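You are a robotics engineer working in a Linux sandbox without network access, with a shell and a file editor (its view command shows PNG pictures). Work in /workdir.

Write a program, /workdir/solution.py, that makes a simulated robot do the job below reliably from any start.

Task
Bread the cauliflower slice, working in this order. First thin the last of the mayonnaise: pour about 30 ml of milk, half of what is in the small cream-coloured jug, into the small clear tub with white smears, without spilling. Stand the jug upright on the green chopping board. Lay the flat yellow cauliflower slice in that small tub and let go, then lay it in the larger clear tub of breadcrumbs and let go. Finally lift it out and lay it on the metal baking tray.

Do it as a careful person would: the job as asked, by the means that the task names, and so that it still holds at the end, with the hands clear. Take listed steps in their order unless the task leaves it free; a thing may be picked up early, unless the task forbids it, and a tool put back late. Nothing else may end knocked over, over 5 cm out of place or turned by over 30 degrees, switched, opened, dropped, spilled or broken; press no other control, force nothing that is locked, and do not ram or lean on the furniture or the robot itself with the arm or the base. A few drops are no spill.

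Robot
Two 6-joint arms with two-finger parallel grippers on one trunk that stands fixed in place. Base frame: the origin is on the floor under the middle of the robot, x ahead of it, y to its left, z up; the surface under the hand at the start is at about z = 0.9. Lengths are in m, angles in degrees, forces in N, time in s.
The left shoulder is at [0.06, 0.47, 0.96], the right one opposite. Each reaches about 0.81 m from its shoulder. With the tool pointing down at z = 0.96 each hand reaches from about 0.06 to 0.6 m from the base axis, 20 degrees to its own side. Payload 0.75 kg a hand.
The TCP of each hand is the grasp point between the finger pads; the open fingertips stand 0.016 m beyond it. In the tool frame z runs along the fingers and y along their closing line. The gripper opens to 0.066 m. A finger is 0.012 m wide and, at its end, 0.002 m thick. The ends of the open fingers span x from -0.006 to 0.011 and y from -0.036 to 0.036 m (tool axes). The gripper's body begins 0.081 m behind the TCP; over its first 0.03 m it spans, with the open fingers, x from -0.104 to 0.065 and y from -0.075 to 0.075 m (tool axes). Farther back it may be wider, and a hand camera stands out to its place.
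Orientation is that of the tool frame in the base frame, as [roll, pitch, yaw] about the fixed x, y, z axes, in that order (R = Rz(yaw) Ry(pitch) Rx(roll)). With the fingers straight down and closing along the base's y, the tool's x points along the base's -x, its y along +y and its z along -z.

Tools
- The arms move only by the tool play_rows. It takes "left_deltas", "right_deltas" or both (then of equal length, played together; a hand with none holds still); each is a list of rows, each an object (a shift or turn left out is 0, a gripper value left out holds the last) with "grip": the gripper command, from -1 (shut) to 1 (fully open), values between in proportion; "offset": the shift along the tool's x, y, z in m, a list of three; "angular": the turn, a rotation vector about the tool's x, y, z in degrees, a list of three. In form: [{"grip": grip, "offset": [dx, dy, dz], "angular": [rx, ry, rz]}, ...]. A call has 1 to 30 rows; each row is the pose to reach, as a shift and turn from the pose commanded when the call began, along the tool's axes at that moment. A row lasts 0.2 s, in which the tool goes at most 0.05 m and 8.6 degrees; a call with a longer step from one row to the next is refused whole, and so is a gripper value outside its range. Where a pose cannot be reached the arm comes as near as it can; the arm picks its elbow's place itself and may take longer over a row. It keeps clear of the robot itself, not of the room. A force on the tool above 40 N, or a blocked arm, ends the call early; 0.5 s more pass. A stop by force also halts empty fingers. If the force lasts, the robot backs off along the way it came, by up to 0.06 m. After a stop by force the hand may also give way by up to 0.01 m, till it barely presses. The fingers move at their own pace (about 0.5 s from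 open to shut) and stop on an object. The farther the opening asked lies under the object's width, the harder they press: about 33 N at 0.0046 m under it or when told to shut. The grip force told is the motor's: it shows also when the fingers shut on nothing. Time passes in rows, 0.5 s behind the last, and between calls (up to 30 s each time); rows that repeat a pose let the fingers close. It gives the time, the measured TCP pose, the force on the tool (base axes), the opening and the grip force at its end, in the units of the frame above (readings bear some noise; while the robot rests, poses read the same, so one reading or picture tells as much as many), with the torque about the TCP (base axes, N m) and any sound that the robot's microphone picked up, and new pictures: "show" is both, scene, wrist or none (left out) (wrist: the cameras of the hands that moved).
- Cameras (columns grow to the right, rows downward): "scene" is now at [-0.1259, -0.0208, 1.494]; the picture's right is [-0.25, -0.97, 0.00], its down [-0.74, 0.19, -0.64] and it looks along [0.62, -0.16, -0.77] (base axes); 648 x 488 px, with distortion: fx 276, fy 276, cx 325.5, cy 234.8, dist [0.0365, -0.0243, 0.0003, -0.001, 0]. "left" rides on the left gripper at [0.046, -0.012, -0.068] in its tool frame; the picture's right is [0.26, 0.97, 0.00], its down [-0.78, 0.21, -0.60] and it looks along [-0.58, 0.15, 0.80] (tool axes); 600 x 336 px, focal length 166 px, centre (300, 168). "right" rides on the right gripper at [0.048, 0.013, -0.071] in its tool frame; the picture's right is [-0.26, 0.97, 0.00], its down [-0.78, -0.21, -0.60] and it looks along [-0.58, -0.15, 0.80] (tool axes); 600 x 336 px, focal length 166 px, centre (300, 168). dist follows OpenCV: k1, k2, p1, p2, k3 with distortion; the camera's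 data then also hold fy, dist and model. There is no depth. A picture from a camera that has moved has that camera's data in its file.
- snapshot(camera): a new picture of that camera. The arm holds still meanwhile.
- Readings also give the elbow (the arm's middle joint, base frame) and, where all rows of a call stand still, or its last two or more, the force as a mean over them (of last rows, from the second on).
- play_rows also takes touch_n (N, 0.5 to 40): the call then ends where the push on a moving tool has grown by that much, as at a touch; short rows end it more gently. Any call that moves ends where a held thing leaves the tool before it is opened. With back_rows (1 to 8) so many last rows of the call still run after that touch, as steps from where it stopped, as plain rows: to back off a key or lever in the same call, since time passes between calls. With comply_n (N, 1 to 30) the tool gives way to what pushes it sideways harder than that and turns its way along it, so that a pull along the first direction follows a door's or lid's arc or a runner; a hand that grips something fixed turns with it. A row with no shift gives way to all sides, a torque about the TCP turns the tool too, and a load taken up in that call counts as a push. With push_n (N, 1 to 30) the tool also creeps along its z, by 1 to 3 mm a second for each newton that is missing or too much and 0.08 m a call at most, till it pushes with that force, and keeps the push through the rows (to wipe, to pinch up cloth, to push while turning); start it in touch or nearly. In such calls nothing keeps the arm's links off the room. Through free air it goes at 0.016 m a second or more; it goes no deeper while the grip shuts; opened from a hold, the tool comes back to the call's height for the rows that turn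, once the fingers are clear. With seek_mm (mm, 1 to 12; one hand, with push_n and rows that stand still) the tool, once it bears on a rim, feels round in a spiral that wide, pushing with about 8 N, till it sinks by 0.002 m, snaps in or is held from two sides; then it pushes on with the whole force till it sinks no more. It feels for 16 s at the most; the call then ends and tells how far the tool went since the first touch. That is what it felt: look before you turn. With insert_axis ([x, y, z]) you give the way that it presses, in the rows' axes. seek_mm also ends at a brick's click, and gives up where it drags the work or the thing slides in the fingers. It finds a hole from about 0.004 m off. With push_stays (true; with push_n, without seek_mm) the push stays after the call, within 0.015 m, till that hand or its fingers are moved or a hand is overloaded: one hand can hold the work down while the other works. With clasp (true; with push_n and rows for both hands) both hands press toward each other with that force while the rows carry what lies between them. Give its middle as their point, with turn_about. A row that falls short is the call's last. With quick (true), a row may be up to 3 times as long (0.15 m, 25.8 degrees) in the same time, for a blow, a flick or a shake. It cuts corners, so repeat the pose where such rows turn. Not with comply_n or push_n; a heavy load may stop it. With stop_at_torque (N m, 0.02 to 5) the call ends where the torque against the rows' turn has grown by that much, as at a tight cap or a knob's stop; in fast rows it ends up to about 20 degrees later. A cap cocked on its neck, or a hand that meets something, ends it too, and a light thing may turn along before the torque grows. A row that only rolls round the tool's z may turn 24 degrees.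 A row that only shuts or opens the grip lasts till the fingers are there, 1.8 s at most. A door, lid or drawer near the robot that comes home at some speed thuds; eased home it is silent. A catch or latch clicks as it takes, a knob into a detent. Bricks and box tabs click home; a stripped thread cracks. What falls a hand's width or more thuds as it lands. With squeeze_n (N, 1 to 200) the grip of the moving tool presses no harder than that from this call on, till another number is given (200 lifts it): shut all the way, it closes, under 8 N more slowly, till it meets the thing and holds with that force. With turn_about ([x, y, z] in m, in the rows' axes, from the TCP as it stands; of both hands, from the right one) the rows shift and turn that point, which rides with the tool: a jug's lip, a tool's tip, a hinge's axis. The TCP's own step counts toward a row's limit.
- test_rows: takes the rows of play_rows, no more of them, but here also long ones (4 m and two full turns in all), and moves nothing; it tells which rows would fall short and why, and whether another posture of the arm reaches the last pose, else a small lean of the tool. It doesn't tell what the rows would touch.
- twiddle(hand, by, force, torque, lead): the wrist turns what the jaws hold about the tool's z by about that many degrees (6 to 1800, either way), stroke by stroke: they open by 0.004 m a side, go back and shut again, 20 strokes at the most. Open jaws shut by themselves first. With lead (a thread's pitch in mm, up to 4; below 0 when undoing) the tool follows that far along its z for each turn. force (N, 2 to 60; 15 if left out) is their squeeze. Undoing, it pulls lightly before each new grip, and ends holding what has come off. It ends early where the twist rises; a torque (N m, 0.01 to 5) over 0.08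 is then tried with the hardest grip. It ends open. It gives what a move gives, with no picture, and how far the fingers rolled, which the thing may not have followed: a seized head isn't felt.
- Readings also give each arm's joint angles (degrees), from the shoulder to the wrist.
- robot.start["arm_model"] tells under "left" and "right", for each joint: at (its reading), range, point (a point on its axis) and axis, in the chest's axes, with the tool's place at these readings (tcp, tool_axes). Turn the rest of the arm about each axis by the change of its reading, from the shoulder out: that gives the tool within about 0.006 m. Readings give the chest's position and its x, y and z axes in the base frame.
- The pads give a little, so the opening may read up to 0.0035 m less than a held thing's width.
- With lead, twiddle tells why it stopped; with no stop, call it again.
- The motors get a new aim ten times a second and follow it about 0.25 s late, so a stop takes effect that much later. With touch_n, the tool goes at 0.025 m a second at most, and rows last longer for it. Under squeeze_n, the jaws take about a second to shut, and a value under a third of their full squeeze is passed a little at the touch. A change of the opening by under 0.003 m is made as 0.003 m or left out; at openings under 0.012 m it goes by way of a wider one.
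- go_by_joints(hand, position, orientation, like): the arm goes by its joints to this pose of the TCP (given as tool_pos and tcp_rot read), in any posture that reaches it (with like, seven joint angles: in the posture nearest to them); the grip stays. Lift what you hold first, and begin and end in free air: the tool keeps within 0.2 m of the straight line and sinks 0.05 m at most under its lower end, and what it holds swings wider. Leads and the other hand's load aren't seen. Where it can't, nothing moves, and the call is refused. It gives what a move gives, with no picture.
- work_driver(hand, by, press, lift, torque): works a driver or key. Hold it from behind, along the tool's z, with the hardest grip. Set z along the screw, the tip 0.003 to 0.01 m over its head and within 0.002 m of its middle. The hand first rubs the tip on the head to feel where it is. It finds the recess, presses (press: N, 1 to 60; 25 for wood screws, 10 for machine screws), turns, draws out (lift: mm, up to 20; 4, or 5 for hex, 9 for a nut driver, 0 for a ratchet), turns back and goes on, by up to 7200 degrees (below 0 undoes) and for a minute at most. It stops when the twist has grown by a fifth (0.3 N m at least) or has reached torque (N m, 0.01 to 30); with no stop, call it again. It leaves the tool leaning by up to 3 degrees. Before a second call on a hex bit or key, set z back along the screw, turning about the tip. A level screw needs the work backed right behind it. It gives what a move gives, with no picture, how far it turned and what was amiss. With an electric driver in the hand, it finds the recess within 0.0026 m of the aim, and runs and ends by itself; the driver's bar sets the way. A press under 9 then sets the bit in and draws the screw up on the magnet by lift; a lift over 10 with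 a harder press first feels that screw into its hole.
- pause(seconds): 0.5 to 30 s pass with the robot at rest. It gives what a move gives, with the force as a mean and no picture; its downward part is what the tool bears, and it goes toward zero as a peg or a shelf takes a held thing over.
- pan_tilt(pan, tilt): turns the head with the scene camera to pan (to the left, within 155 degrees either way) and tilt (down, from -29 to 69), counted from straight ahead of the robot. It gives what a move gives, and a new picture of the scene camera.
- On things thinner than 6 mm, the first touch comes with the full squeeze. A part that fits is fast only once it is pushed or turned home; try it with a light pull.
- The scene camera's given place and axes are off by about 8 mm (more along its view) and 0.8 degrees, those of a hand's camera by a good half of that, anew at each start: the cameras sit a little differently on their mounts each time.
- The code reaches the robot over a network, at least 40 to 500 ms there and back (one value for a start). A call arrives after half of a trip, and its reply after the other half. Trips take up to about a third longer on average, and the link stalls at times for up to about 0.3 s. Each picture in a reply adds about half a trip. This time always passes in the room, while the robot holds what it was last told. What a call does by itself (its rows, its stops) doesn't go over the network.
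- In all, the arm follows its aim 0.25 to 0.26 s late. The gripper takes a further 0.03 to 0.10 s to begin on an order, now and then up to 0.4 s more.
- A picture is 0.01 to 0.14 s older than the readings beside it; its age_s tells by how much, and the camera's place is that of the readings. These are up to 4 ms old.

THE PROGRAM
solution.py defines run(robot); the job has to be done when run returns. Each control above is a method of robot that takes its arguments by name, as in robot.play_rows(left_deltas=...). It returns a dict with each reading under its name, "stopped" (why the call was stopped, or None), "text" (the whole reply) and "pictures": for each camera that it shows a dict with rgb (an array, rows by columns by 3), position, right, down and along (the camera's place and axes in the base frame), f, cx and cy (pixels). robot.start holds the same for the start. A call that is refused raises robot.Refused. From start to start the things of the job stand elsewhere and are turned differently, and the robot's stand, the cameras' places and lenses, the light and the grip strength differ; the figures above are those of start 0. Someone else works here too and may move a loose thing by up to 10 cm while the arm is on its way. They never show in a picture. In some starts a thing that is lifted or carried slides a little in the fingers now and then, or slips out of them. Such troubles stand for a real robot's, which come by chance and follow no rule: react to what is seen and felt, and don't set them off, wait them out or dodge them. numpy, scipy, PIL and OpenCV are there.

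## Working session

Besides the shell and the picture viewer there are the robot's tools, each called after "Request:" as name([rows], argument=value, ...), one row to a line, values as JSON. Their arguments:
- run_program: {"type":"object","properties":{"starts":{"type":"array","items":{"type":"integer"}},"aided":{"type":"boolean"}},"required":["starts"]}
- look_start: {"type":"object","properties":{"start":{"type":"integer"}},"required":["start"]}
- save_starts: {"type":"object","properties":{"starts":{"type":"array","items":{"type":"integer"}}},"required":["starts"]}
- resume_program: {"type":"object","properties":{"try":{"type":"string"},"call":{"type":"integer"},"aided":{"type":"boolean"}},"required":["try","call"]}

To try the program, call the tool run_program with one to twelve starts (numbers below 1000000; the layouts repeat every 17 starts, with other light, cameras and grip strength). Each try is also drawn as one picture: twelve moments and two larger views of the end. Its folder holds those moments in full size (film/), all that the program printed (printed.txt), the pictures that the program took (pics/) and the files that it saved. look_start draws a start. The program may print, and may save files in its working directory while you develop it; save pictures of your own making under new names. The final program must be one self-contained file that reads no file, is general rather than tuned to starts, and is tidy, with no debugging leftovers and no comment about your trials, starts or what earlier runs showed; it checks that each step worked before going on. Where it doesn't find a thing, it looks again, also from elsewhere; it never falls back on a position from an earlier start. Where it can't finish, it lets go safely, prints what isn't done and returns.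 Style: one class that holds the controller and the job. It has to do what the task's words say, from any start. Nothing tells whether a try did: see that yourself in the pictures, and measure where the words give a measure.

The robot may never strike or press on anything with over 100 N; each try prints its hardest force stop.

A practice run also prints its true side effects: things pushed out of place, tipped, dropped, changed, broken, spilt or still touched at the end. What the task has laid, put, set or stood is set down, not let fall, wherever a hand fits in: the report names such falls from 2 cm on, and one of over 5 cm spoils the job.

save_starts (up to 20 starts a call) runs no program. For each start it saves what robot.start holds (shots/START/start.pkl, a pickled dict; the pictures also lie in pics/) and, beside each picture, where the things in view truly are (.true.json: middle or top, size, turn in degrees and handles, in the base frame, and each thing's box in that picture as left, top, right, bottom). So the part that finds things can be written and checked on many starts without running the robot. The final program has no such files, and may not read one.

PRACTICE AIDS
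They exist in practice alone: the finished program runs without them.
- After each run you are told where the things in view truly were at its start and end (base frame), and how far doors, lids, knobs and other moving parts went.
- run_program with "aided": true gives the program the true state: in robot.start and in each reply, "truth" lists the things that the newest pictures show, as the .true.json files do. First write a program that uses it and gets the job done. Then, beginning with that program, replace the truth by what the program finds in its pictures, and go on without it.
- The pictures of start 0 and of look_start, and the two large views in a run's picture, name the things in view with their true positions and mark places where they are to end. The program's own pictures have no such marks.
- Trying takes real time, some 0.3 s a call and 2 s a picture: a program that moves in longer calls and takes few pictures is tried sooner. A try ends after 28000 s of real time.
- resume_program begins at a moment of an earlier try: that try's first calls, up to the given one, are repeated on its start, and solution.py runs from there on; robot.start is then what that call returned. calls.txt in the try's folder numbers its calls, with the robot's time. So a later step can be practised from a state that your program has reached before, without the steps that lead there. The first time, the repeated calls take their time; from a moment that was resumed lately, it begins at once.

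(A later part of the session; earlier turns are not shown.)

```bash
cd /workdir && wc -l p0.py p0b.py p1.py p2.py p3.py dev.py && cat p0.py
```

```text
  361 p0.py
  155 p0b.py
  324 p1.py
  230 p2.py
  183 p3.py
   31 dev.py
 1284 total
"""Bread a cauliflower slice: thin the mayonnaise with milk, then dip, crumb and tray the slice."""
from contextlib import suppress
from types import SimpleNamespace as Record

import cv2
import numpy as np
from scipy.interpolate import CubicSpline
from scipy.ndimage import (gaussian_filter1d, grey_closing, grey_opening, map_coordinates, maximum_filter,
                           maximum_filter1d, minimum_filter)
from scipy.optimize import least_squares
from scipy.spatial.transform import Rotation

COUNTER = 0.9
UP = np.array([0.0, 0.0, 1.0])
OPEN = 0.066
JOINTS = [0, 1, 3, 4, 5, 6]
OPENINGS = {"handle": (0.004, 0.018), "jug": (0.052, 0.063), "slice": (0.042, 0.064)}
PARKED = np.array([-30, -20, 90, 0, 108, 0.0])
LOOKOUTS = np.array([[57, 22, 55, -4, 99, 46], [40, 6, 76, 0, 97, -30], [9, -4, 87, 2, 106, 9],
                     [48, 4, 75, 12, 92, -50], [25, 0, 85, 0, 100, 60], [70, 15, 65, 0, 100, 0.0]])
BENT_UP = np.array([20, 10, 75, -140, -70, 115.0])
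BENT_DOWN = np.array([20, 10, 75, 50, 65, -90.0])
DOWNWARD = np.array([20, 70, 0, 90.0])
PINCH = np.array([0.0025, 0, 0.01])
JUG_YAW = -83
POUR_YAW = -65
DOSE = 30
TILT_STEP = 1.25
TILTS = np.array([50, 55, 60, 64, 66, 68, 70, 72, 74, 76, 78, 80, 82, 84, 86, 90, 100])
KEPT = np.array([150, 127, 104, 85, 76, 67, 59, 52, 45.5, 39.4, 33.5, 28, 23, 18, 14, 8, 0])


# ---------------------------------------------------------------- geometry

def unit(v):
    v = np.asarray(v, float)
    return v / np.maximum(np.linalg.norm(v, axis=-1, keepdims=True), 1e-12)


def turn(vector):
    """Rotation matrix of a rotation vector in radians."""
    return cv2.Rodrigues(np.asarray(vector, float))[0]


def turn_vector(matrix):
    return Rotation.from_matrix(matrix).as_rotvec()


def yawed(degrees):
    return turn(np.radians(degrees) * UP)


def wrap(degrees, period=360.0):
    return (degrees + period / 2) % period - period / 2


def heading(v):
    return float(np.degrees(np.arctan2(v[1], v[0])))


def tool_axes(azimuth, pitch):
    """Tool frame that points toward `azimuth`, `pitch` below the level, and closes level."""
    return yawed(azimuth) @ turn([0, np.radians(90 + pitch), 0])


def read_arm(start, hand):
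    """An arm's joints and tool in the base frame."""
    model, chest = start["arm_model"][hand], np.array(start["chest axes"]).T
    origin = np.array(start["chest position"])
    return Record(zero=np.array(model["at"])[JOINTS], limits=np.array(model["range"])[JOINTS],
                  axes=unit(np.array(model["axis"])[JOINTS] @ chest.T),
                  points=np.array(model["point"])[JOINTS] @ chest.T + origin,
                  tcp=chest @ model["tcp"] + origin,
                  frame=Rotation.from_matrix(chest @ np.array(model["tool_axes"]).T).as_matrix())


def forward(arm, q):
    """TCP, tool axes, and each joint's axis and point, at the joint angles q."""
    R, t = np.eye(3), np.zeros(3)
    axes, points = np.empty((6, 3)), np.empty((6, 3))
    for i in range(6):
        axes[i], points[i] = R @ arm.axes[i], R @ arm.points[i] + t
        R = R @ turn(arm.axes[i] * np.radians(q[i] - arm.zero[i]))
        t = points[i] - R @ arm.points[i]
    return R @ arm.tcp + t, R @ arm.frame, axes, points


def inverse(arm, p, R, q):
    """Joint angles near q that give the pose, and how far off it they stay."""
    q = np.array(q, float)
    for _ in range(40):
        tcp, frame, axes, points = forward(arm, q)
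        error = np.r_[p - tcp, 0.2 * turn_vector(R @ frame.T)]
        if np.linalg.norm(error) < 3e-5:
            break
        J = np.r_[np.cross(axes, tcp - points).T, 0.2 * axes.T]
        step = np.degrees(np.linalg.solve(J.T @ J + 1e-5 * np.eye(6), J.T @ error))
        q = np.clip(q + step * min(1, 20 / np.abs(step).max()), *arm.limits.T)
    return q, np.linalg.norm(error)


# ---------------------------------------------------------------- cameras

def camera(picture):
    axes = np.array([picture["right"], picture["down"], picture["along"]], float).T
    return Record(rgb=np.asarray(picture["rgb"]), p=np.array(picture["position"], float),
                  R=Rotation.from_matrix(axes).as_matrix(),
                  f=np.array([picture["f"], picture.get("fy", picture["f"])], float),
                  c=np.array([picture["cx"], picture["cy"]], float) - 0.5,
                  dist=np.array(picture.get("dist", np.zeros(5)), float),
                  free=np.ones(np.shape(picture["rgb"])[:2], np.float32))


def placed(cam, p, R):
    return Record(**{**vars(cam), "p": p, "R": R})


def nudged(cam, change):
    """The camera shifted and turned a little along its own axes."""
    return placed(cam, cam.p + cam.R @ change[:3], cam.R @ turn(change[3:6]))


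def project(cam, points):
    local = (np.asarray(points, float) - cam.p) @ cam.R
    depth = np.maximum(local[..., 2], 1e-3)
    x, y = local[..., 0] / depth, local[..., 1] / depth
    if cam.dist.any():
        k1, k2, p1, p2, k3 = cam.dist
        r = np.minimum(x * x + y * y, 2.5)
        gain = 1 + r * (k1 + r * (k2 + r * k3))
        x, y = (x * gain + 2 * p1 * x * y + p2 * (r + 2 * x * x),
                y * gain + 2 * p2 * x * y + p1 * (r + 2 * y * y))
    return np.stack([x, y], -1) * cam.f + cam.c


def on_level(cam, pixels, z):
    """Where the pixels' rays meet the level plane at height z."""
    flat = (np.asarray(pixels, float) - cam.c) / cam.f
    if cam.dist.any():
        flat = cv2.undistortPoints(flat.reshape(-1, 1, 2), np.eye(3), cam.dist).reshape(flat.shape)
    rays = np.concatenate([flat, np.ones(flat.shape[:-1] + (1,))], -1) @ cam.R.T
    return cam.p + rays * ((z - cam.p[2]) / rays[..., 2:])


def in_view(cam, pixels, margin=2):
    size = np.array(cam.rgb.shape[1::-1])
    return np.all((pixels > margin) & (pixels < size - 1 - margin), axis=-1)


def sample(image, pixels):
    return map_coordinates(image, [pixels[..., 1], pixels[..., 0]], order=1, mode="nearest")


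def plan_view(cam, low, high, z, step):
    """The picture redrawn on a level grid (rows along x), what of it is seen, and the grid."""
    x, y = np.meshgrid(np.arange(low[0], high[0], step), np.arange(low[1], high[1], step),
                       indexing="ij")
    grid = np.stack([x, y, np.full_like(x, z)], -1)
    pixels = project(cam, grid).astype(np.float32)
    rgb = cv2.remap(cam.rgb, pixels[..., 0], pixels[..., 1], cv2.INTER_LINEAR)
    return rgb.astype(np.float32), in_view(cam, pixels, 1) & (sample(cam.free, pixels) > 0.5), grid


def blur(image, sigma):
    return cv2.GaussianBlur(np.asarray(image, np.float32), (0, 0), sigma)


def grain(cam, low, high, step):
    """The counter's speckle in plan view, evened out in contrast."""
    rgb, seen, grid = plan_view(cam, low, high, COUNTER, step)
    light = np.log(rgb.mean(2) + 10)
    speckle = blur(light, 0.0016 / step) - blur(light, 0.005 / step)
    speckle /= np.sqrt(blur(speckle ** 2, 0.008 / step) + 0.012 ** 2)
    smooth = blur(rgb, 0.003 / step)
    seen &= (smooth.mean(2) > 45) & (np.ptp(smooth, axis=2) < 0.28 * smooth.max(2))
    seen &= np.linalg.norm(grid - cam.p, axis=-1) < 3 * (cam.p[2] - COUNTER)
    return (speckle * seen).astype(np.float32), seen, grid


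def match_counter(cam, scene, reach):
    """Pixels of the hand's and of the scene camera that show the same spots of the counter."""
    step, half = 0.0015, 14
    radius = int(reach / step)
    size = 1.6 * (cam.p[2] - COUNTER) + reach + 0.03
    ours, seen, grid = grain(cam, cam.p - size, cam.p + size, step)
    theirs = grain(scene, cam.p - size, cam.p + size, step)[0]
    whole = cv2.blur(seen.astype(np.float32), (2 * half + 1,) * 2) > 0.85
    edge, pairs = half + radius, []
    for i in range(edge, len(ours) - edge, 14):
        for j in range(edge, ours.shape[1] - edge, 14):
            if not whole[i, j]:
                continue
            fit = cv2.matchTemplate(theirs[i - edge:i + edge + 1, j - edge:j + edge + 1],
                                    ours[i - half:i + half + 1, j - half:j + half + 1], cv2.TM_CCORR)
            a, b = np.unravel_index(fit.argmax(), fit.shape)
            if fit[a, b] > 0.33 * (2 * half + 1) ** 2 and 0 < min(a, b) and max(a, b) < 2 * radius:
                shift = np.array([a + summit(fit[a - 1:a + 2, b]), b + summit(fit[a, b - 1:b + 2]), radius])
                pairs.append([grid[i, j], grid[i, j] + (shift - radius) * step])
    if len(pairs) < 12:
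        return None
    pairs = np.array(pairs)
    agree = cv2.findHomography(pairs[:, 0, :2] * 1000, pairs[:, 1, :2] * 1000, cv2.RANSAC, 1.2)[1]
    if agree is None or agree.sum() < 12:
        return None
    pairs = pairs[agree.ravel() > 0]
    pairs = pairs[::len(pairs) // 80 + 1]
    return project(cam, pairs[:, 0]), project(scene, pairs[:, 1])


def summit(three):
    """Offset of a parabola's top from the middle of three values."""
    return 0.5 * (three[0] - three[2]) / min(three[0] - 2 * three[1] + three[2], -1e-9)


def outward(cam, points, normals):
    """Pixels of outline points, and the directions in the picture across the outline."""
    local = (points - cam.p) @ cam.R
    across = normals @ cam.R
    across = across - local * ((across * local).sum(-1) / (local * local).sum(-1))[..., None]
    return project(cam, points), unit(across[..., :2])


def find_edges(image, pixels, across, reach):
    """The steepest fall of the image near each pixel along `across`: its place and height."""
    offsets = np.arange(-reach - 0.75, reach + 0.76, 0.25)
    values = sample(image, pixels[:, None] + offsets[:, None] * across[:, None])
    fall = values[:, :-6] - values[:, 6:]
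    best = (fall * (1 - 0.3 * (offsets[3:-3] / reach) ** 2)).argmax(1)
    return pixels + offsets[best + 3, None] * across, fall[np.arange(len(best)), best]


# ---------------------------------------------------------------- shapes

FINGER = np.array([[-0.0023, 0, 0.016], [0.0073, 0, 0.016], [0.0073, 0.003, 0.016], [0.0145, 0.0165, -0.018],
                   [0.018, 0.034, -0.036], [0.02, 0.04, -0.05], [-0.027, 0.04, -0.066], [-0.027, 0.006, -0.05]])


def finger_outline(opening):
    """Points of both fingertips' outline as the hand's camera sees it, with inward normals."""
    points, normals = [], []
    for side in (1, -1):
        y = side * opening / 2
        edges = [([-0.0034, y + side * 0.0003, 0.013], [-0.0184, y + side * 0.0044, -0.029], 12),
                 ([-0.0007, y, 0.016], [0.0057, y, 0.016], 5),
                 ([0.0077, y + side * 0.0037, 0.014], [0.0124, y + side * 0.0126, -0.008], 10)]
        for start, end, count in edges:
            inward = np.cross(np.subtract(end, start), np.subtract(start, [0.05, 0.013, -0.071]))
            inward *= np.sign(inward @ (np.array([0.001, y + side * 0.002, 0.006]) - start))
            points.append(np.linspace(start, end, count))
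            normals.append(np.tile(unit(inward), (count, 1)))
    return np.vstack(points), np.vstack(normals)


JUG_HEIGHTS = np.array([0, 0.008, 0.02, 0.028, 0.035, 0.042, 0.05, 0.062, 0.072, 0.082, 0.091, 0.1])
JUG_RADII = np.array([272, 304, 341, 364, 376, 373, 356, 328, 305, 294, 300, 308]) * 1e-4
JUG_NECK = np.array([0, 0, 0.083])
JUG_LIP = np.array([-0.0385, 0, 0.1])
HANDLE = np.array([[0.0353, 0.0826], [0.0466, 0.0868], [0.0624, 0.0824], [0.0712, 0.0704],
                   [0.0705, 0.0567], [0.059, 0.0393], [0.0438, 0.0295]])
HANDLE_BAR = np.array([0.0038, 0.0073])


def jug_radius(z, angle=0.0):
    """Outer radius of the jug at height z; the handle is at angle 0, the spout opposite."""
    spout = np.exp(-(wrap(np.degrees(angle) + 180) / 20) ** 2) * np.clip((z - 0.076) / 0.024, 0, 1)
    return np.interp(z, JUG_HEIGHTS, JUG_RADII) + (-JUG_LIP[0] - JUG_RADII[-1]) * spout


def jug_outline(eye):
    """Points of the jug's outline as seen from `eye`, and their normals, all in the jug's frame."""
    def surface(z, a):
        return np.stack([jug_radius(z, a) * np.cos(a), jug_radius(z, a) * np.sin(a), z + 0 * a], -1)

    z = np.linspace(0.004, 0.096, 20)
    slope = (jug_radius(z + 0.004) - jug_radius(z - 0.004)) / 0.008
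    half = np.arccos(np.clip((jug_radius(z) + slope * (eye[2] - z)) / np.hypot(*eye[:2]), -1, 1))
    points, normals = [], []
    for a in np.arctan2(eye[1], eye[0]) + np.array([half, -half]):
        points.append(surface(z, a))
        normals.append(np.c_[np.cos(a), np.sin(a), -slope])
    a = np.linspace(0, 2 * np.pi, 32, endpoint=False)
    for level, side in ((0.0, -1), (0.1, 1)):
        ring = surface(level, a)
        normal = np.cross(surface(level, a + 0.05) - surface(level, a - 0.05), ring - eye)
        points.append(ring)
        normals.append(normal * np.sign((normal * (unit(ring * [1, 1, 0]) + side * UP)).sum(1))[:, None])
    curve = CubicSpline(np.linspace(0, 1, len(HANDLE)), np.insert(HANDLE, 1, 0, axis=1))
    share = np.linspace(0.03, 0.97, 22)
    middle, along = curve(share), unit(curve(share, 1))
    normal = unit(np.cross(along, middle - eye))
    bar = HANDLE_BAR[[0, 1, 0]]
    for side in (1, -1):
        points.append(middle + side * bar * unit(bar * normal))
        normals.append(side * normal)
    return np.vstack(points), unit(np.vstack(normals))


def against_body(eye, points):
    """Which points of the jug have its body before or behind them."""
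    line = points[:, None] + np.linspace(-0.1, 0.1, 51)[:, None] * unit(eye - points)[:, None]
    z = line[..., 2]
    return ((np.abs(z - 0.05) < 0.0495) & (np.linalg.norm(line[..., :2], axis=-1) < jug_radius(z) - 0.001)).any(1)


def edge_profiles(cam, pixels, across, offsets):
    """How much each pixel, shifted by the offsets along `across`, looks like a plain thing's edge."""
    image = cam.rgb.astype(np.float32)
    rows = pixels[:, None] + offsets[:, None] * across[:, None]
    values = sum(cv2.remap(image, (rows + t * across[:, None, ::-1] * [1, -1]).astype(np.float32), None,
                           cv2.INTER_LINEAR) for t in (-1.5, 0, 1.5)) / 3
    fall = -gaussian_filter1d(values, 2.5, axis=1, order=1, mode="nearest") * 10
    size = np.linalg.norm(fall, axis=2) * np.where(fall.sum(2) > 0, 1, 0.6)
    return size / (maximum_filter1d(size, 13, axis=1) + 0.08 * (values.mean(2) + 30))


def fit_jug(cams, pose_of, guess, spread, reaches=(10, 5, 3)):
    """Fit the parameters of pose_of to the jug's outline; gives them and how well it fits (0 to 1)."""
    def outline(cam, x):
        p, R = pose_of(x)
        points, normals = jug_outline((cam.p - p) @ R)
        return outward(cam, points @ R.T + p, normals @ R.T) + (points,)

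    x, random = np.array(guess, float), np.random.default_rng(0)
    for reach in reaches:
        offsets = np.arange(-reach, reach + 0.1, 0.25)
        profiles, slopes = [], []
        for cam in cams:
            pixels, across, points = outline(cam, x)
            p, R = pose_of(x)
            clear = in_view(cam, pixels, 3) & (sample(cam.free, pixels) > 0.5)
            eye = (cam.p - p) @ R
            clear &= ~against_body(eye, points) & (np.linalg.norm(points - eye, axis=1) > 0.045)
            moved = [((outline(cam, x + 0.01 * d)[0] - pixels) * across).sum(1) * 100 for d in np.diag(spread)]
            slopes.append(np.array(moved).T[clear])
            profiles.append(edge_profiles(cam, pixels, across, offsets)[clear])
        profiles, slopes = np.vstack(profiles), np.vstack(slopes)
        if len(slopes) < 20:
            return x, 0.0
        soft = gaussian_filter1d(profiles, 0.4 * reach, axis=1)
        soft[:, [0, -1]] = soft.mean()

        def score(shifts, table=soft, caution=0.25):
            columns = np.clip(np.round((shifts @ slopes.T + reach) * 4).astype(int), 0, len(offsets) - 1)
            return (table[np.arange(len(slopes)), columns].sum(-1)
                    - caution * ((shifts + (x - guess) / spread) ** 2).sum(-1))

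        cover = np.linalg.inv(slopes.T @ slopes / len(slopes) / (0.3 * reach) ** 2 + np.eye(len(x)))
        shifts = random.multivariate_normal(0 * x, cover, 3000) * random.random((3000, 1)) * 1.5
        shifts = shifts[np.argsort(-score(shifts))[:24]]
        for size in np.geomspace(0.4, 0.03, 14):
            steps = random.multivariate_normal(0 * x, cover, (24, 20)) * size * (np.arange(20) > 0)[:, None]
            shifts += steps[np.arange(24), score(shifts[:, None] + steps).argmax(1)]
        best = shifts[score(shifts).argmax()]
        x = x + best * spread
    return x, score(best, profiles, 0) / len(slopes)


def standing(x, z=COUNTER):
    """Pose of an upright thing from x, y, yaw and, where given, an error of height."""
    return np.array([x[0], x[1], z + sum(x[3:])]), yawed(x[2])
```

```bash
cd /workdir && cat p0b.py
```

```text
# ---------------------------------------------------------------- finding things

BOARD = Record(size=(0.15, 0.1), power=12, z=COUNTER + 0.007)
TRAY = Record(size=(0.195, 0.135), power=12, z=COUNTER + 0.012)
BELLY = Record(size=(0.042, 0.035), power=2, z=COUNTER + 0.04)
SLICE = Record(size=(0.057, 0.029), power=4, z=COUNTER + 0.012)
SMALL_TUB = Record(size=(0.076, 0.075), power=2.55, z=COUNTER + 0.038)
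POOL = Record(size=(0.0575, 0.057), power=2.55, z=COUNTER + 0.005)
CRUMB_TUB = Record(size=(0.1005, 0.1074), power=2.55, z=COUNTER + 0.051)
CRUMBS = Record(size=(0.077, 0.08), power=2.55, z=COUNTER + 0.007)
WORK = np.array([[0.12, -0.85], [0.98, 0.62]])


def beyond(shape, offsets):
    """How far points, given in a flat shape's own axes, lie outside its outline."""
    u = np.abs(offsets[..., :2]) / shape.size + 1e-6
    level = (u ** shape.power).sum(-1) ** (1 / shape.power)
    return (level - 1) / np.linalg.norm((u / level[..., None]) ** (shape.power - 1) / shape.size, axis=-1)


def outside(shape, place, points):
    """The same for points in the base frame and the shape at place = (x, y, yaw)."""
    return beyond(shape, (np.asarray(points)[..., :2] - place[:2]) @ yawed(place[2])[:2, :2])


def tones(cam, area, z, step):
    """Plan view as lightness, yellowness and redness against the counter's grey."""
    rgb, seen, grid = plan_view(cam, *area, z, step)
    red, green, blue = np.moveaxis(blur(rgb, 0.0015 / step) / cam.grey, 2, 0)
    light = (red + green + blue) / 3 + 0.1
    return Record(light=light, yellow=((red + green) / 2 - blue) / light, red=(red - green) / light,
                  seen=seen, grid=grid, step=step)


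def search(plan, pitch, *layers):
    """The place (x, y, yaw) that scores best, and the score.

    A layer is (evidence, shape, bands). Each band (from, to, weight) along the shape's outline
    adds its mean evidence times its weight.
    """
    half = int(max(np.hypot(*shape.size) + 0.03 for _, shape, _ in layers) / plan.step)
    offsets = (np.stack(np.mgrid[:2 * half + 1, :2 * half + 1], -1) - half) * plan.step

    def best(yaw):
        scores = 0
        for evidence, shape, bands in layers:
            distance, template = outside(shape, (0, 0, yaw), offsets), 0
            for low, high, weight in bands:
                band = np.clip(np.minimum(distance - low, high - distance) / plan.step + 0.5, 0, 1)
                template = template + band * weight / band.sum()
            scores = scores + cv2.matchTemplate(np.pad(evidence, half).astype(np.float32),
                                                template.astype(np.float32), cv2.TM_CCORR)
        i, j = np.add(np.unravel_index(scores[1:-1, 1:-1].argmax(), np.subtract(scores.shape, 2)), 1)
        shift = np.array([summit(scores[i - 1:i + 2, j]), summit(scores[i, j - 1:j + 2])])
        return np.r_[plan.grid[i, j, :2] + np.clip(shift, -1, 1) * plan.step, yaw], scores[i, j]

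    yaw = max(np.arange(0, 180, pitch), key=lambda yaw: best(yaw)[1])
    for span in (0.6 * pitch, 0.25 * pitch):
        yaw += span * np.clip(summit([best(yaw + k * span)[1] for k in (-1, 0, 1)]), -1, 1)
    return best(yaw)


def ramp(values, low, high):
    return np.clip((values - low) / (high - low), 0, 1)


def around(place, radius):
    return np.array([place[:2] - radius, place[:2] + radius])


def see_board(cams, area):
    plan = tones(cams[0], area, BOARD.z, 0.004)
    green = ramp(plan.yellow, 0.1, 0.2) * ramp(plan.red, 0.09, 0.05)
    green = np.where(plan.seen & (plan.light > 0.55), green, 0.4)
    return search(plan, 10, (green, BOARD, [(-0.06, 0, 1), (0, 0.02, -0.8)]))


def see_tray(cams, area):
    plan = tones(cams[0], area, TRAY.z, 0.004)
    plain = (plan.light > 0.5) & (plan.light < 1.15) & plan.seen
    brown = np.where(plain, blur(plan.yellow + plan.red, 0.8), 1)
    stains = ramp(brown - minimum_filter(blur(brown, 1.2), 15), 0.07, 0.11) * (brown < 0.45)
    return search(plan, 10, (grey_closing(stains, 11), TRAY, [(-0.12, 0, 1), (0, 0.03, -0.5)]))


def see_slice(cams, area, z=SLICE.z):
    plan = tones(cams[0], area, z, 0.001 if np.ptp(area, axis=0).max() < 0.25 else 0.003)
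    near = int(0.015 / plan.step)
    golden = ramp(maximum_filter(blur(plan.red, near / 5), 2 * near), 0.03, 0.07)
    golden *= ramp(maximum_filter(plan.light, near), 0.8, 1.1) * ramp(plan.red - 0.6 * plan.yellow, 0.08, 0)
    fits = []
    for least in (0.13, 0.23):
        yellow = np.where(plan.seen, ramp(plan.yellow, least, least + 0.14) * golden, 0.4)
        fits.append(search(plan, 12, (yellow, SLICE, [(-0.02, 0, 1), (0, 0.012, -1)])))
    return max(fits, key=lambda fit: fit[1])


def rim_layer(cams, area, shape):
    """A clear tub shows by its rim: a pale, bluish ridge."""
    ridges, views = 0, 0
    for cam in cams:
        plan = tones(cam, area, shape.z, 0.002)
        glint = np.log(plan.light) - 2 * plan.yellow
        clear = minimum_filter(plan.seen & (plan.light > 0.5) & (plan.yellow < 0.2), 7)
        ridges = ridges + np.clip((glint - blur(glint, 4)) / 0.06, -1, 1) * clear
        views = views + clear
    bands = [(-0.008, -0.002, 0.6), (0.001, 0.007, -0.3), (-0.017, -0.011, -0.3)]
    return plan, (ridges / np.maximum(views, 1), shape, bands)


def see_small_tub(cams, area):
    """The small tub: a rim, and under it the pool of milk once there is one."""
    plan = tones(cams[0], area, POOL.z, 0.002)
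    plain = plan.seen & (plan.light > 0.6) & (plan.yellow < 0.15)
    white = np.where(plain, ramp(grey_opening(plan.light, 5), 1.5, 1.8), 0.3)
    return search(plan, 12, rim_layer(cams, area, SMALL_TUB)[1],
                  (white, POOL, [(-0.03, -0.001, 0.5), (0.002, 0.012, -0.5)]))


def see_crumb_tub(cams, area):
    """The large tub: a bright, grainy heap with a rim over it."""
    plan = tones(cams[0], area, CRUMBS.z, 0.003)
    bright = grey_closing(plan.light, 5)
    grainy = ramp(bright, 1.25, 1.5) * ramp(maximum_filter(bright - plan.light, 7), 0.04, 0.12)
    heap, score = search(plan, 30, (grainy * plan.seen, CRUMBS, [(-0.05, 0, 1), (0.005, 0.025, -1)]))
    plan, layer = rim_layer(cams, around(heap, 0.15), CRUMB_TUB)
    place, rim = search(plan, 12, layer)
    return place, rim + max(score, 0) / 2 * (np.linalg.norm(place[:2] - heap[:2]) < 0.03)


def see_jug(cams, area):
    """Try the jug's outline on the brightest plain patches."""
    plan = tones(cams[0], area, BELLY.z, 0.003)
    cream = ramp(grey_opening(plan.light, 7), 1.25, 1.55) * (plan.yellow < 0.25) * plan.seen
    fits = []
    for _ in range(3):
        patch = search(plan, 30, (cream, BELLY, [(-0.03, 0, 1), (0.004, 0.02, -0.6)]))[0]
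        cream = cream * (outside(BELLY, patch, plan.grid) > 0.02)
        fits += [fit_jug(cams, standing, np.r_[patch[:2], yaw], np.array([0.015, 0.015, 35]))
                 for yaw in (0, 90, 180, -90)]
        if max(fit[1] for fit in fits) > 0.65:
            break
    return max(fits, key=lambda fit: fit[1])


def tub_floor(cam, tub):
    """Lightness of the spots on the small tub's floor."""
    plan = tones(cam, around(tub, 0.05), COUNTER + 0.004, 0.002)
    return plan.light[np.linalg.norm(plan.grid[..., :2] - tub[:2], axis=-1) < 0.045]


FINDERS = {"jug": (see_jug, 0.68), "small tub": (see_small_tub, 0.5), "crumb tub": (see_crumb_tub, 0.6),
           "board": (see_board, 0.55), "tray": (see_tray, 0.55), "slice": (see_slice, 0.55)}
```

```bash
cd /workdir && cat p1.py
```

```text
class Cook:
    """The controller and the job. The right arm does the work; the left one keeps out of the way."""

    def __init__(self, robot):
        self.robot = robot
        self.now = robot.start
        self.arm = read_arm(robot.start, "right")
        self.shoulder = self.arm.points[1]
        self.aim = self.joints()
        self.way = np.zeros(6)          # the direction in which each joint moved last
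        self.drag = np.zeros((2, 6))    # lag that was learnt, for either direction
        self.error = np.zeros(18)       # joint offsets, arm's foot, fingers, hand camera
        self.scene_error = np.zeros(6)
        self.map = self.mount = self.hand_grey = None
        self.views, self.fingers = [], []
        self.places = {}
        self.holds = self.held = None   # the name of the held thing, its pose in the tool's frame
        self.first_drop = None

    # ------------------------------------------------------------ the arm

    def read_pose(self):
        return (np.array(self.now["right_tool_pos"]),
                Rotation.from_euler("xyz", self.now["right_tcp_rot"], degrees=True).as_matrix())

    def joints(self):
        """The joint angles as read, made finer by the reading of the tool's pose."""
        return inverse(self.arm, *self.read_pose(), np.array(self.now["right_joint angles"])[JOINTS])[0]

    def pose(self, q=None, error=None):
        """Where the tool truly is."""
        error = self.error if error is None else error
        p, R = forward(self.arm, (self.joints() if q is None else q) + error[:6])[:2]
        return p + error[6:9] + R @ error[9:12], R

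    def solve(self, p, R, q):
        """Joint readings near q at which the tool truly has this pose, or None."""
        q, miss = inverse(self.arm, p - self.error[6:9] - R @ self.error[9:12], R, q + self.error[:6])
        q = q - self.error[:6]
        inside = np.all(np.abs(q - self.arm.limits.mean(1)) < np.ptp(self.arm.limits, axis=1) / 2 - 4)
        return q if miss < 3e-4 and inside and q[2] > 14 else None

    def trace(self, poses, q=None, step=0.02, angle=4.0):
        """Joint path from q straight through the poses, or None where the arm can't follow."""
        path, q = [], self.joints() if q is None else q
        p, R = self.pose(q)
        for goal, frame in poses:
            swing = turn_vector(frame @ R.T)
            count = int(max(np.linalg.norm(goal - p) / step, np.degrees(np.linalg.norm(swing)) / angle)) + 1
            for share in np.arange(1, count + 1) / count:
                after = self.solve(p + share * (goal - p), turn(share * swing) @ R, q)
                if after is None or np.abs(after - q).max() > 22:
                    return None
                q = after
                path.append(q)
            p, R = goal, frame

    def lag(self, q, way):
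        """How far friction and weight keep each joint from its aim when it has moved this way."""
        points = forward(self.arm, q)[3]
        reach = np.linalg.norm((points[5] - points[1])[:2])
        return np.where(way < 0, self.drag[0] + [0.1, 0.1 + 5 * reach, 1.0, 0, 0, 0],
                        self.drag[1] + [-0.1, 1.8 * reach - 0.7, 0.05, 0, 0, 0])

    def play(self, aims):
        """Send aims of the joints as rows; tells whether they ran to their end."""
        steps, last = [], self.aim
        for aim in aims:
            (p0, R0), (p1, R1) = forward(self.arm, last)[:2], forward(self.arm, aim)[:2]
            parts = int(max(np.linalg.norm(p1 - p0) / 0.04,
                            np.degrees(np.linalg.norm(turn_vector(R1 @ R0.T))) / 7.5)) + 1
            steps += [last + (aim - last) * k / parts for k in range(1, parts + 1)]
            last = aim
        for first in range(0, len(steps), 30):
            p0, R0 = forward(self.arm, self.aim)[:2]
            rows = []
            for self.aim in steps[first:first + 30]:
                p, R = forward(self.arm, self.aim)[:2]
                rows.append({"offset": (R0.T @ (p - p0)).tolist(),
                             "angular": np.degrees(turn_vector(R0.T @ R)).tolist()})
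            self.now = self.robot.play_rows(right_deltas=rows)
            stopped = self.now["stopped"]
            if stopped:
                self.note("STOP", stopped, self.now["right_ft_force"], self.now["right_opening"], self.joints().round())
                self.swing(self.joints())
            self.check_hold("left the tool" in str(stopped))
            if stopped:
                return False
        return True

    def follow(self, path, free):
        """Run along a joint path, each joint aimed ahead by its lag, which it learns in free air."""
        last, aims, run = self.joints(), [], np.zeros(6)
        behind = last - self.aim
        for q in path:
            moving = np.abs(q - last) > 0.15
            way = np.where(moving, np.sign(q - last), self.way)
            run = np.where(way == self.way, run, 0) + moving * np.abs(q - last)
            self.way, last = way, np.where(moving, q, last)
            behind = np.where(moving, self.lag(q, way), behind)
            behind[3:] = 0
            aims.append(q - behind)
        done = self.play(aims)
        if done and free:
            miss = np.clip(self.joints() - path[-1], -0.8, 0.8)
            for j in (1, 2):
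                self.drag[int(self.way[j] > 0), j] += 0.5 * miss[j] * (run[j] > 1.5)
        return done

    def move(self, *poses, step=0.02, angle=4.0, within=None, free=True):
        """Go straight through the poses. Friction alone can set off a stop: then go on slowly."""
        for _ in range(3):
            path = self.trace(poses, None, step, angle)
            if path is None:
                raise RuntimeError("a place that the arm needs is out of its reach")
            if self.follow(path, free):
                return self.settle(*poses[-1], within) if within else None
            at = self.pose()[0]
            detours = [np.linalg.norm(at - a[0]) + np.linalg.norm(at - b[0]) - np.linalg.norm(a[0] - b[0])
                       for a, b in zip([self.pose(path[0]), *poses], poses)]
            poses, step, angle = poses[np.argmin(detours):], step / 2, angle / 2
        raise RuntimeError("the arm is held up")

    def settle(self, p, R, within):
        """Work shoulder and elbow onto the pose. A joint that turns back is brought up to it gently."""
        for _ in range(10):
            q = self.joints()
            goal = self.solve(p, R, q)
            if goal is None:
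                break
            miss = (goal - q) * [0, 1, 1, 0, 0, 0]
            self.note("  it", (goal - q).round(2), (q - self.aim).round(2), self.way[:3], np.round((self.pose()[0] - p) * 1000, 1))
            if np.linalg.norm(self.pose(q + miss)[0] - self.pose(q)[0]) < within:
                break
            way = np.sign(miss) * (np.abs(miss) > 0.5 * np.abs(miss).max())
            aim = np.where(way == self.way, self.aim + miss, goal - self.lag(goal, way) - 0.4 * way)
            aim = np.where(way == 0, self.aim, aim)
            self.way = np.where(way == 0, self.way, way)
            self.play([aim])
        self.note("settled", _, np.round((self.pose()[0] - p) * 1000, 1))

    def swing(self, q):
        """Go through free air by the joints to the posture q."""
        if q is None:
            raise RuntimeError("a place that the arm needs is out of its reach")
        p, R = forward(self.arm, q)[:2]
        self.now = self.robot.go_by_joints(
            hand="right", position=p.tolist(), like=np.insert(q, 2, 0).tolist(),
            orientation=Rotation.from_matrix(R).as_euler("xyz", degrees=True).tolist())
        self.aim, self.way = inverse(self.arm, p, R, self.joints())[0], np.zeros(6)

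    def bend_wrist(self, sign):
        """High over the counter, bend the wrist to the side that the next work needs."""
        if self.joints()[4] * sign < 0:
            self.rise()
            for bend in (-sign, sign):
                self.swing(np.array([30, -10, 80, -75, 40 * bend, 75.0]))

    def rise(self, height=COUNTER + 0.17):
        """Lift the tool as it is turned, drawing it in where the arm is too short for that."""
        p, R = self.pose()
        inward = unit((self.shoulder - p) * [1, 1, 0])
        for draw in np.arange(0, 0.2, 0.02):
            goal = p + (height - p[2]) * UP + draw * inward
            path = self.trace([(goal, R)])
            if p[2] < height - 0.01 and path is not None and path[-1][2] > 35:
                return self.move((goal, R), step=0.012)

    def grip(self, opening, rows=1, **options):
        row = {"grip": float(np.clip(2 * opening / OPEN - 1, -1, 1))}
        self.now = self.robot.play_rows(right_deltas=[row] * rows, **options)
        return self.now["right_opening"]

    def take(self, name, p, R):
        """Note that the fingers hold this thing, which now has this pose."""
        at, frame = self.pose()
        self.holds, self.held = name, (frame.T @ (p - at), frame.T @ R)

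    def held_pose(self):
        p, R = self.pose()
        return p + R @ self.held[0], R @ self.held[1]

    def holding(self, p, R):
        """The tool's pose that gives the held thing this pose."""
        frame = R @ self.held[1].T
        return p - frame @ self.held[0], frame

    def check_hold(self, slipped=False):
        if self.holds and (slipped or self.now["right_opening"] < OPENINGS[self.holds][0]):
            name, self.holds = self.holds, None
            raise RuntimeError(f"the {name} is not in the fingers")

    # ------------------------------------------------------------ cameras and calibration

    def scene(self):
        cam = nudged(camera(self.robot.snapshot(camera="scene")["pictures"]["scene"]), self.scene_error)
        cam.grey = self.map.grey
        return cam

    def look(self, learn=False):
        """A picture of the hand's camera, in its true place. It can also improve the calibration."""
        cam = camera(self.robot.snapshot(camera="right")["pictures"]["right"])
        if self.mount is None:
            p, R = self.read_pose()
            self.mount = placed(cam, R.T @ (cam.p - p), R.T @ cam.R)
        view = Record(cam=cam, q=self.joints(), opening=self.now["right_opening"])
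        if learn:
            self.learn_from(view)
        cam = self.hand_camera(view)
        cam.free, cam.grey = self.beside_fingers(view), self.hand_grey
        return cam

    def learn_from(self, view):
        if len(self.fingers) < 4 and view.opening > OPEN - 0.002:
            self.find_fingers(view)
        before = self.error, self.scene_error
        for reach in 0.06, 0.009:
            view.pairs = match_counter(self.hand_camera(view), nudged(self.map, self.scene_error), reach)
            if view.pairs is None:
                self.note("no match", reach)
                self.error, self.scene_error = before
                return
            self.calibrate(self.views + [view])
        view.grey = [np.median(sample(blur(layer, 2), view.pairs[0])) for layer in cv2.split(view.cam.rgb)]
        self.views.append(view)
        self.hand_grey = np.median([view.grey for view in self.views], axis=0)

    def hand_camera(self, view, error=None):
        error = self.error if error is None else error
        p, R = self.pose(view.q, error)
        mount = nudged(self.mount, error[12:])
        return placed(view.cam, p + R @ mount.p, R @ mount.R)

    def beside_fingers(self, view):
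        """Mask of the picture's part that the fingers don't hide."""
        mount = nudged(self.mount, self.error[12:])
        free = np.ones(view.cam.rgb.shape[:2], np.uint8)
        for side in (1, -1):
            corners = FINGER.copy()
            corners[:, 1] = side * (corners[:, 1] + view.opening / 2)
            cv2.fillConvexPoly(free, cv2.convexHull(project(mount, corners).astype(np.int32)), 0)
        return cv2.erode(free, np.ones((7, 7), np.uint8)).astype(np.float32)

    def find_fingers(self, view):
        """Measure the fingertips' outline: it tells how the camera sits on the hand."""
        image = np.log(blur(view.cam.rgb.mean(2), 0.6) + 15)
        points, normals = finger_outline(view.opening)
        across = outward(self.mount, points, normals)[1]
        steps = np.arange(-0.015, 0.0151, 0.001)
        shifts = np.stack(np.meshgrid(steps, steps, steps), -1).reshape(-1, 1, 3)
        pixels = project(self.mount, points - shifts)
        contrast = sample(image, pixels - 2 * across) - sample(image, pixels + 2 * across)
        pixels = pixels[np.minimum(contrast, 0.5).mean(1).argmax()]
        edges, fall = find_edges(np.exp(image), pixels, across, 2.5)
        good = fall > 15
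        if good.mean() > 0.6:
            self.fingers.append((points[good], edges[good], across[good]))

    def calibrate(self, views):
        """Find the errors of the arm and the cameras that make all their pictures agree."""
        spread = np.r_[[2.5] * 6, 0.003, 0.003, 0.002, [0.002] * 3, [0.004] * 3, [0.008] * 3,
                       [0.008] * 3, [0.014] * 3]

        def misfit(x):
            scene, mount = nudged(self.map, x[18:]), nudged(self.mount, x[12:18])
            parts = [x / spread]
            for view in views:
                gap = (on_level(self.hand_camera(view, x[:18]), view.pairs[0], COUNTER)
                       - on_level(scene, view.pairs[1], COUNTER))
                parts.append(gap[:, :2].ravel() / 0.005)
            for points, edges, across in self.fingers:
                parts.append(((project(mount, points) - edges) * across).sum(1) / 0.6)
            return np.concatenate(parts)

        result = least_squares(misfit, np.r_[self.error, self.scene_error], x_scale=spread,
                               loss="soft_l1", max_nfev=12)
        self.error, self.scene_error = result.x[:18], result.x[18:]
        self.note("calib", len(views), len(views[-1].pairs[0]), len(self.fingers), np.round(result.x[:6], 1), np.round(result.x[6:15] * 1000, 1), np.round(result.x[18:21] * 1000, 1), np.round(np.sqrt(np.mean(result.fun ** 2)), 2))

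    def survey(self):
        """Clear the head's view, map the counter and calibrate the arm against that map."""
        self.now = self.robot.go_by_joints(hand="left", position=[0.29, 0.6, 1.18], orientation=[180, 0, -150])
        self.swing(PARKED)
        self.now = self.robot.pan_tilt(pan=-9, tilt=47)
        self.map = camera(self.now["pictures"]["scene"])
        rgb, seen, _ = plan_view(self.map, (0.22, -0.6), (0.52, 0.5), COUNTER, 0.003)
        self.map.grey = np.median(blur(rgb, 2)[seen], axis=0)
        if self.see("tray", [self.map]) is not None:
            pixels = np.moveaxis(np.indices(self.map.free.shape)[::-1], 0, -1)
            self.map.free *= outside(TRAY, self.places["tray"], on_level(self.map, pixels, TRAY.z)) > 0
        for q in LOOKOUTS:
            self.swing(q)
            self.look(learn=True)
            if len(self.views) >= 3:
                return
        raise RuntimeError("the cameras' pictures of the counter don't match")

    def see(self, name, cams, area=WORK, **options):
        """The place (x, y, yaw) of a thing in these pictures, or None."""
        finder, least = FINDERS[name]
        place, score = finder(cams, area, **options)
        self.note("see", name, place.round(3), round(float(score), 2))
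        unmoved = name in self.places and np.linalg.norm(place[:2] - self.places[name][:2]) < 0.015
        if score < least * (0.7 if unmoved and name != "jug" else 1):
            return None
        self.places[name] = place
        return place

    def find(self, name):
        """Where a thing is now. If need be, the arm swings aside and the hand's camera looks too."""
        place = self.see(name, [self.scene()])
        for waist in (10, 65, 35, 0 if self.holds else -25):
            if place is None:
                self.rise()
                self.swing(np.r_[waist, self.joints()[1:]])
                cams = [self.scene(), self.look()]
                place = self.see(name, cams)
                place = self.see(name, cams[::-1]) if place is None else place
        if place is None:
            raise RuntimeError(f"the {name} is nowhere to be seen")
        return place
```

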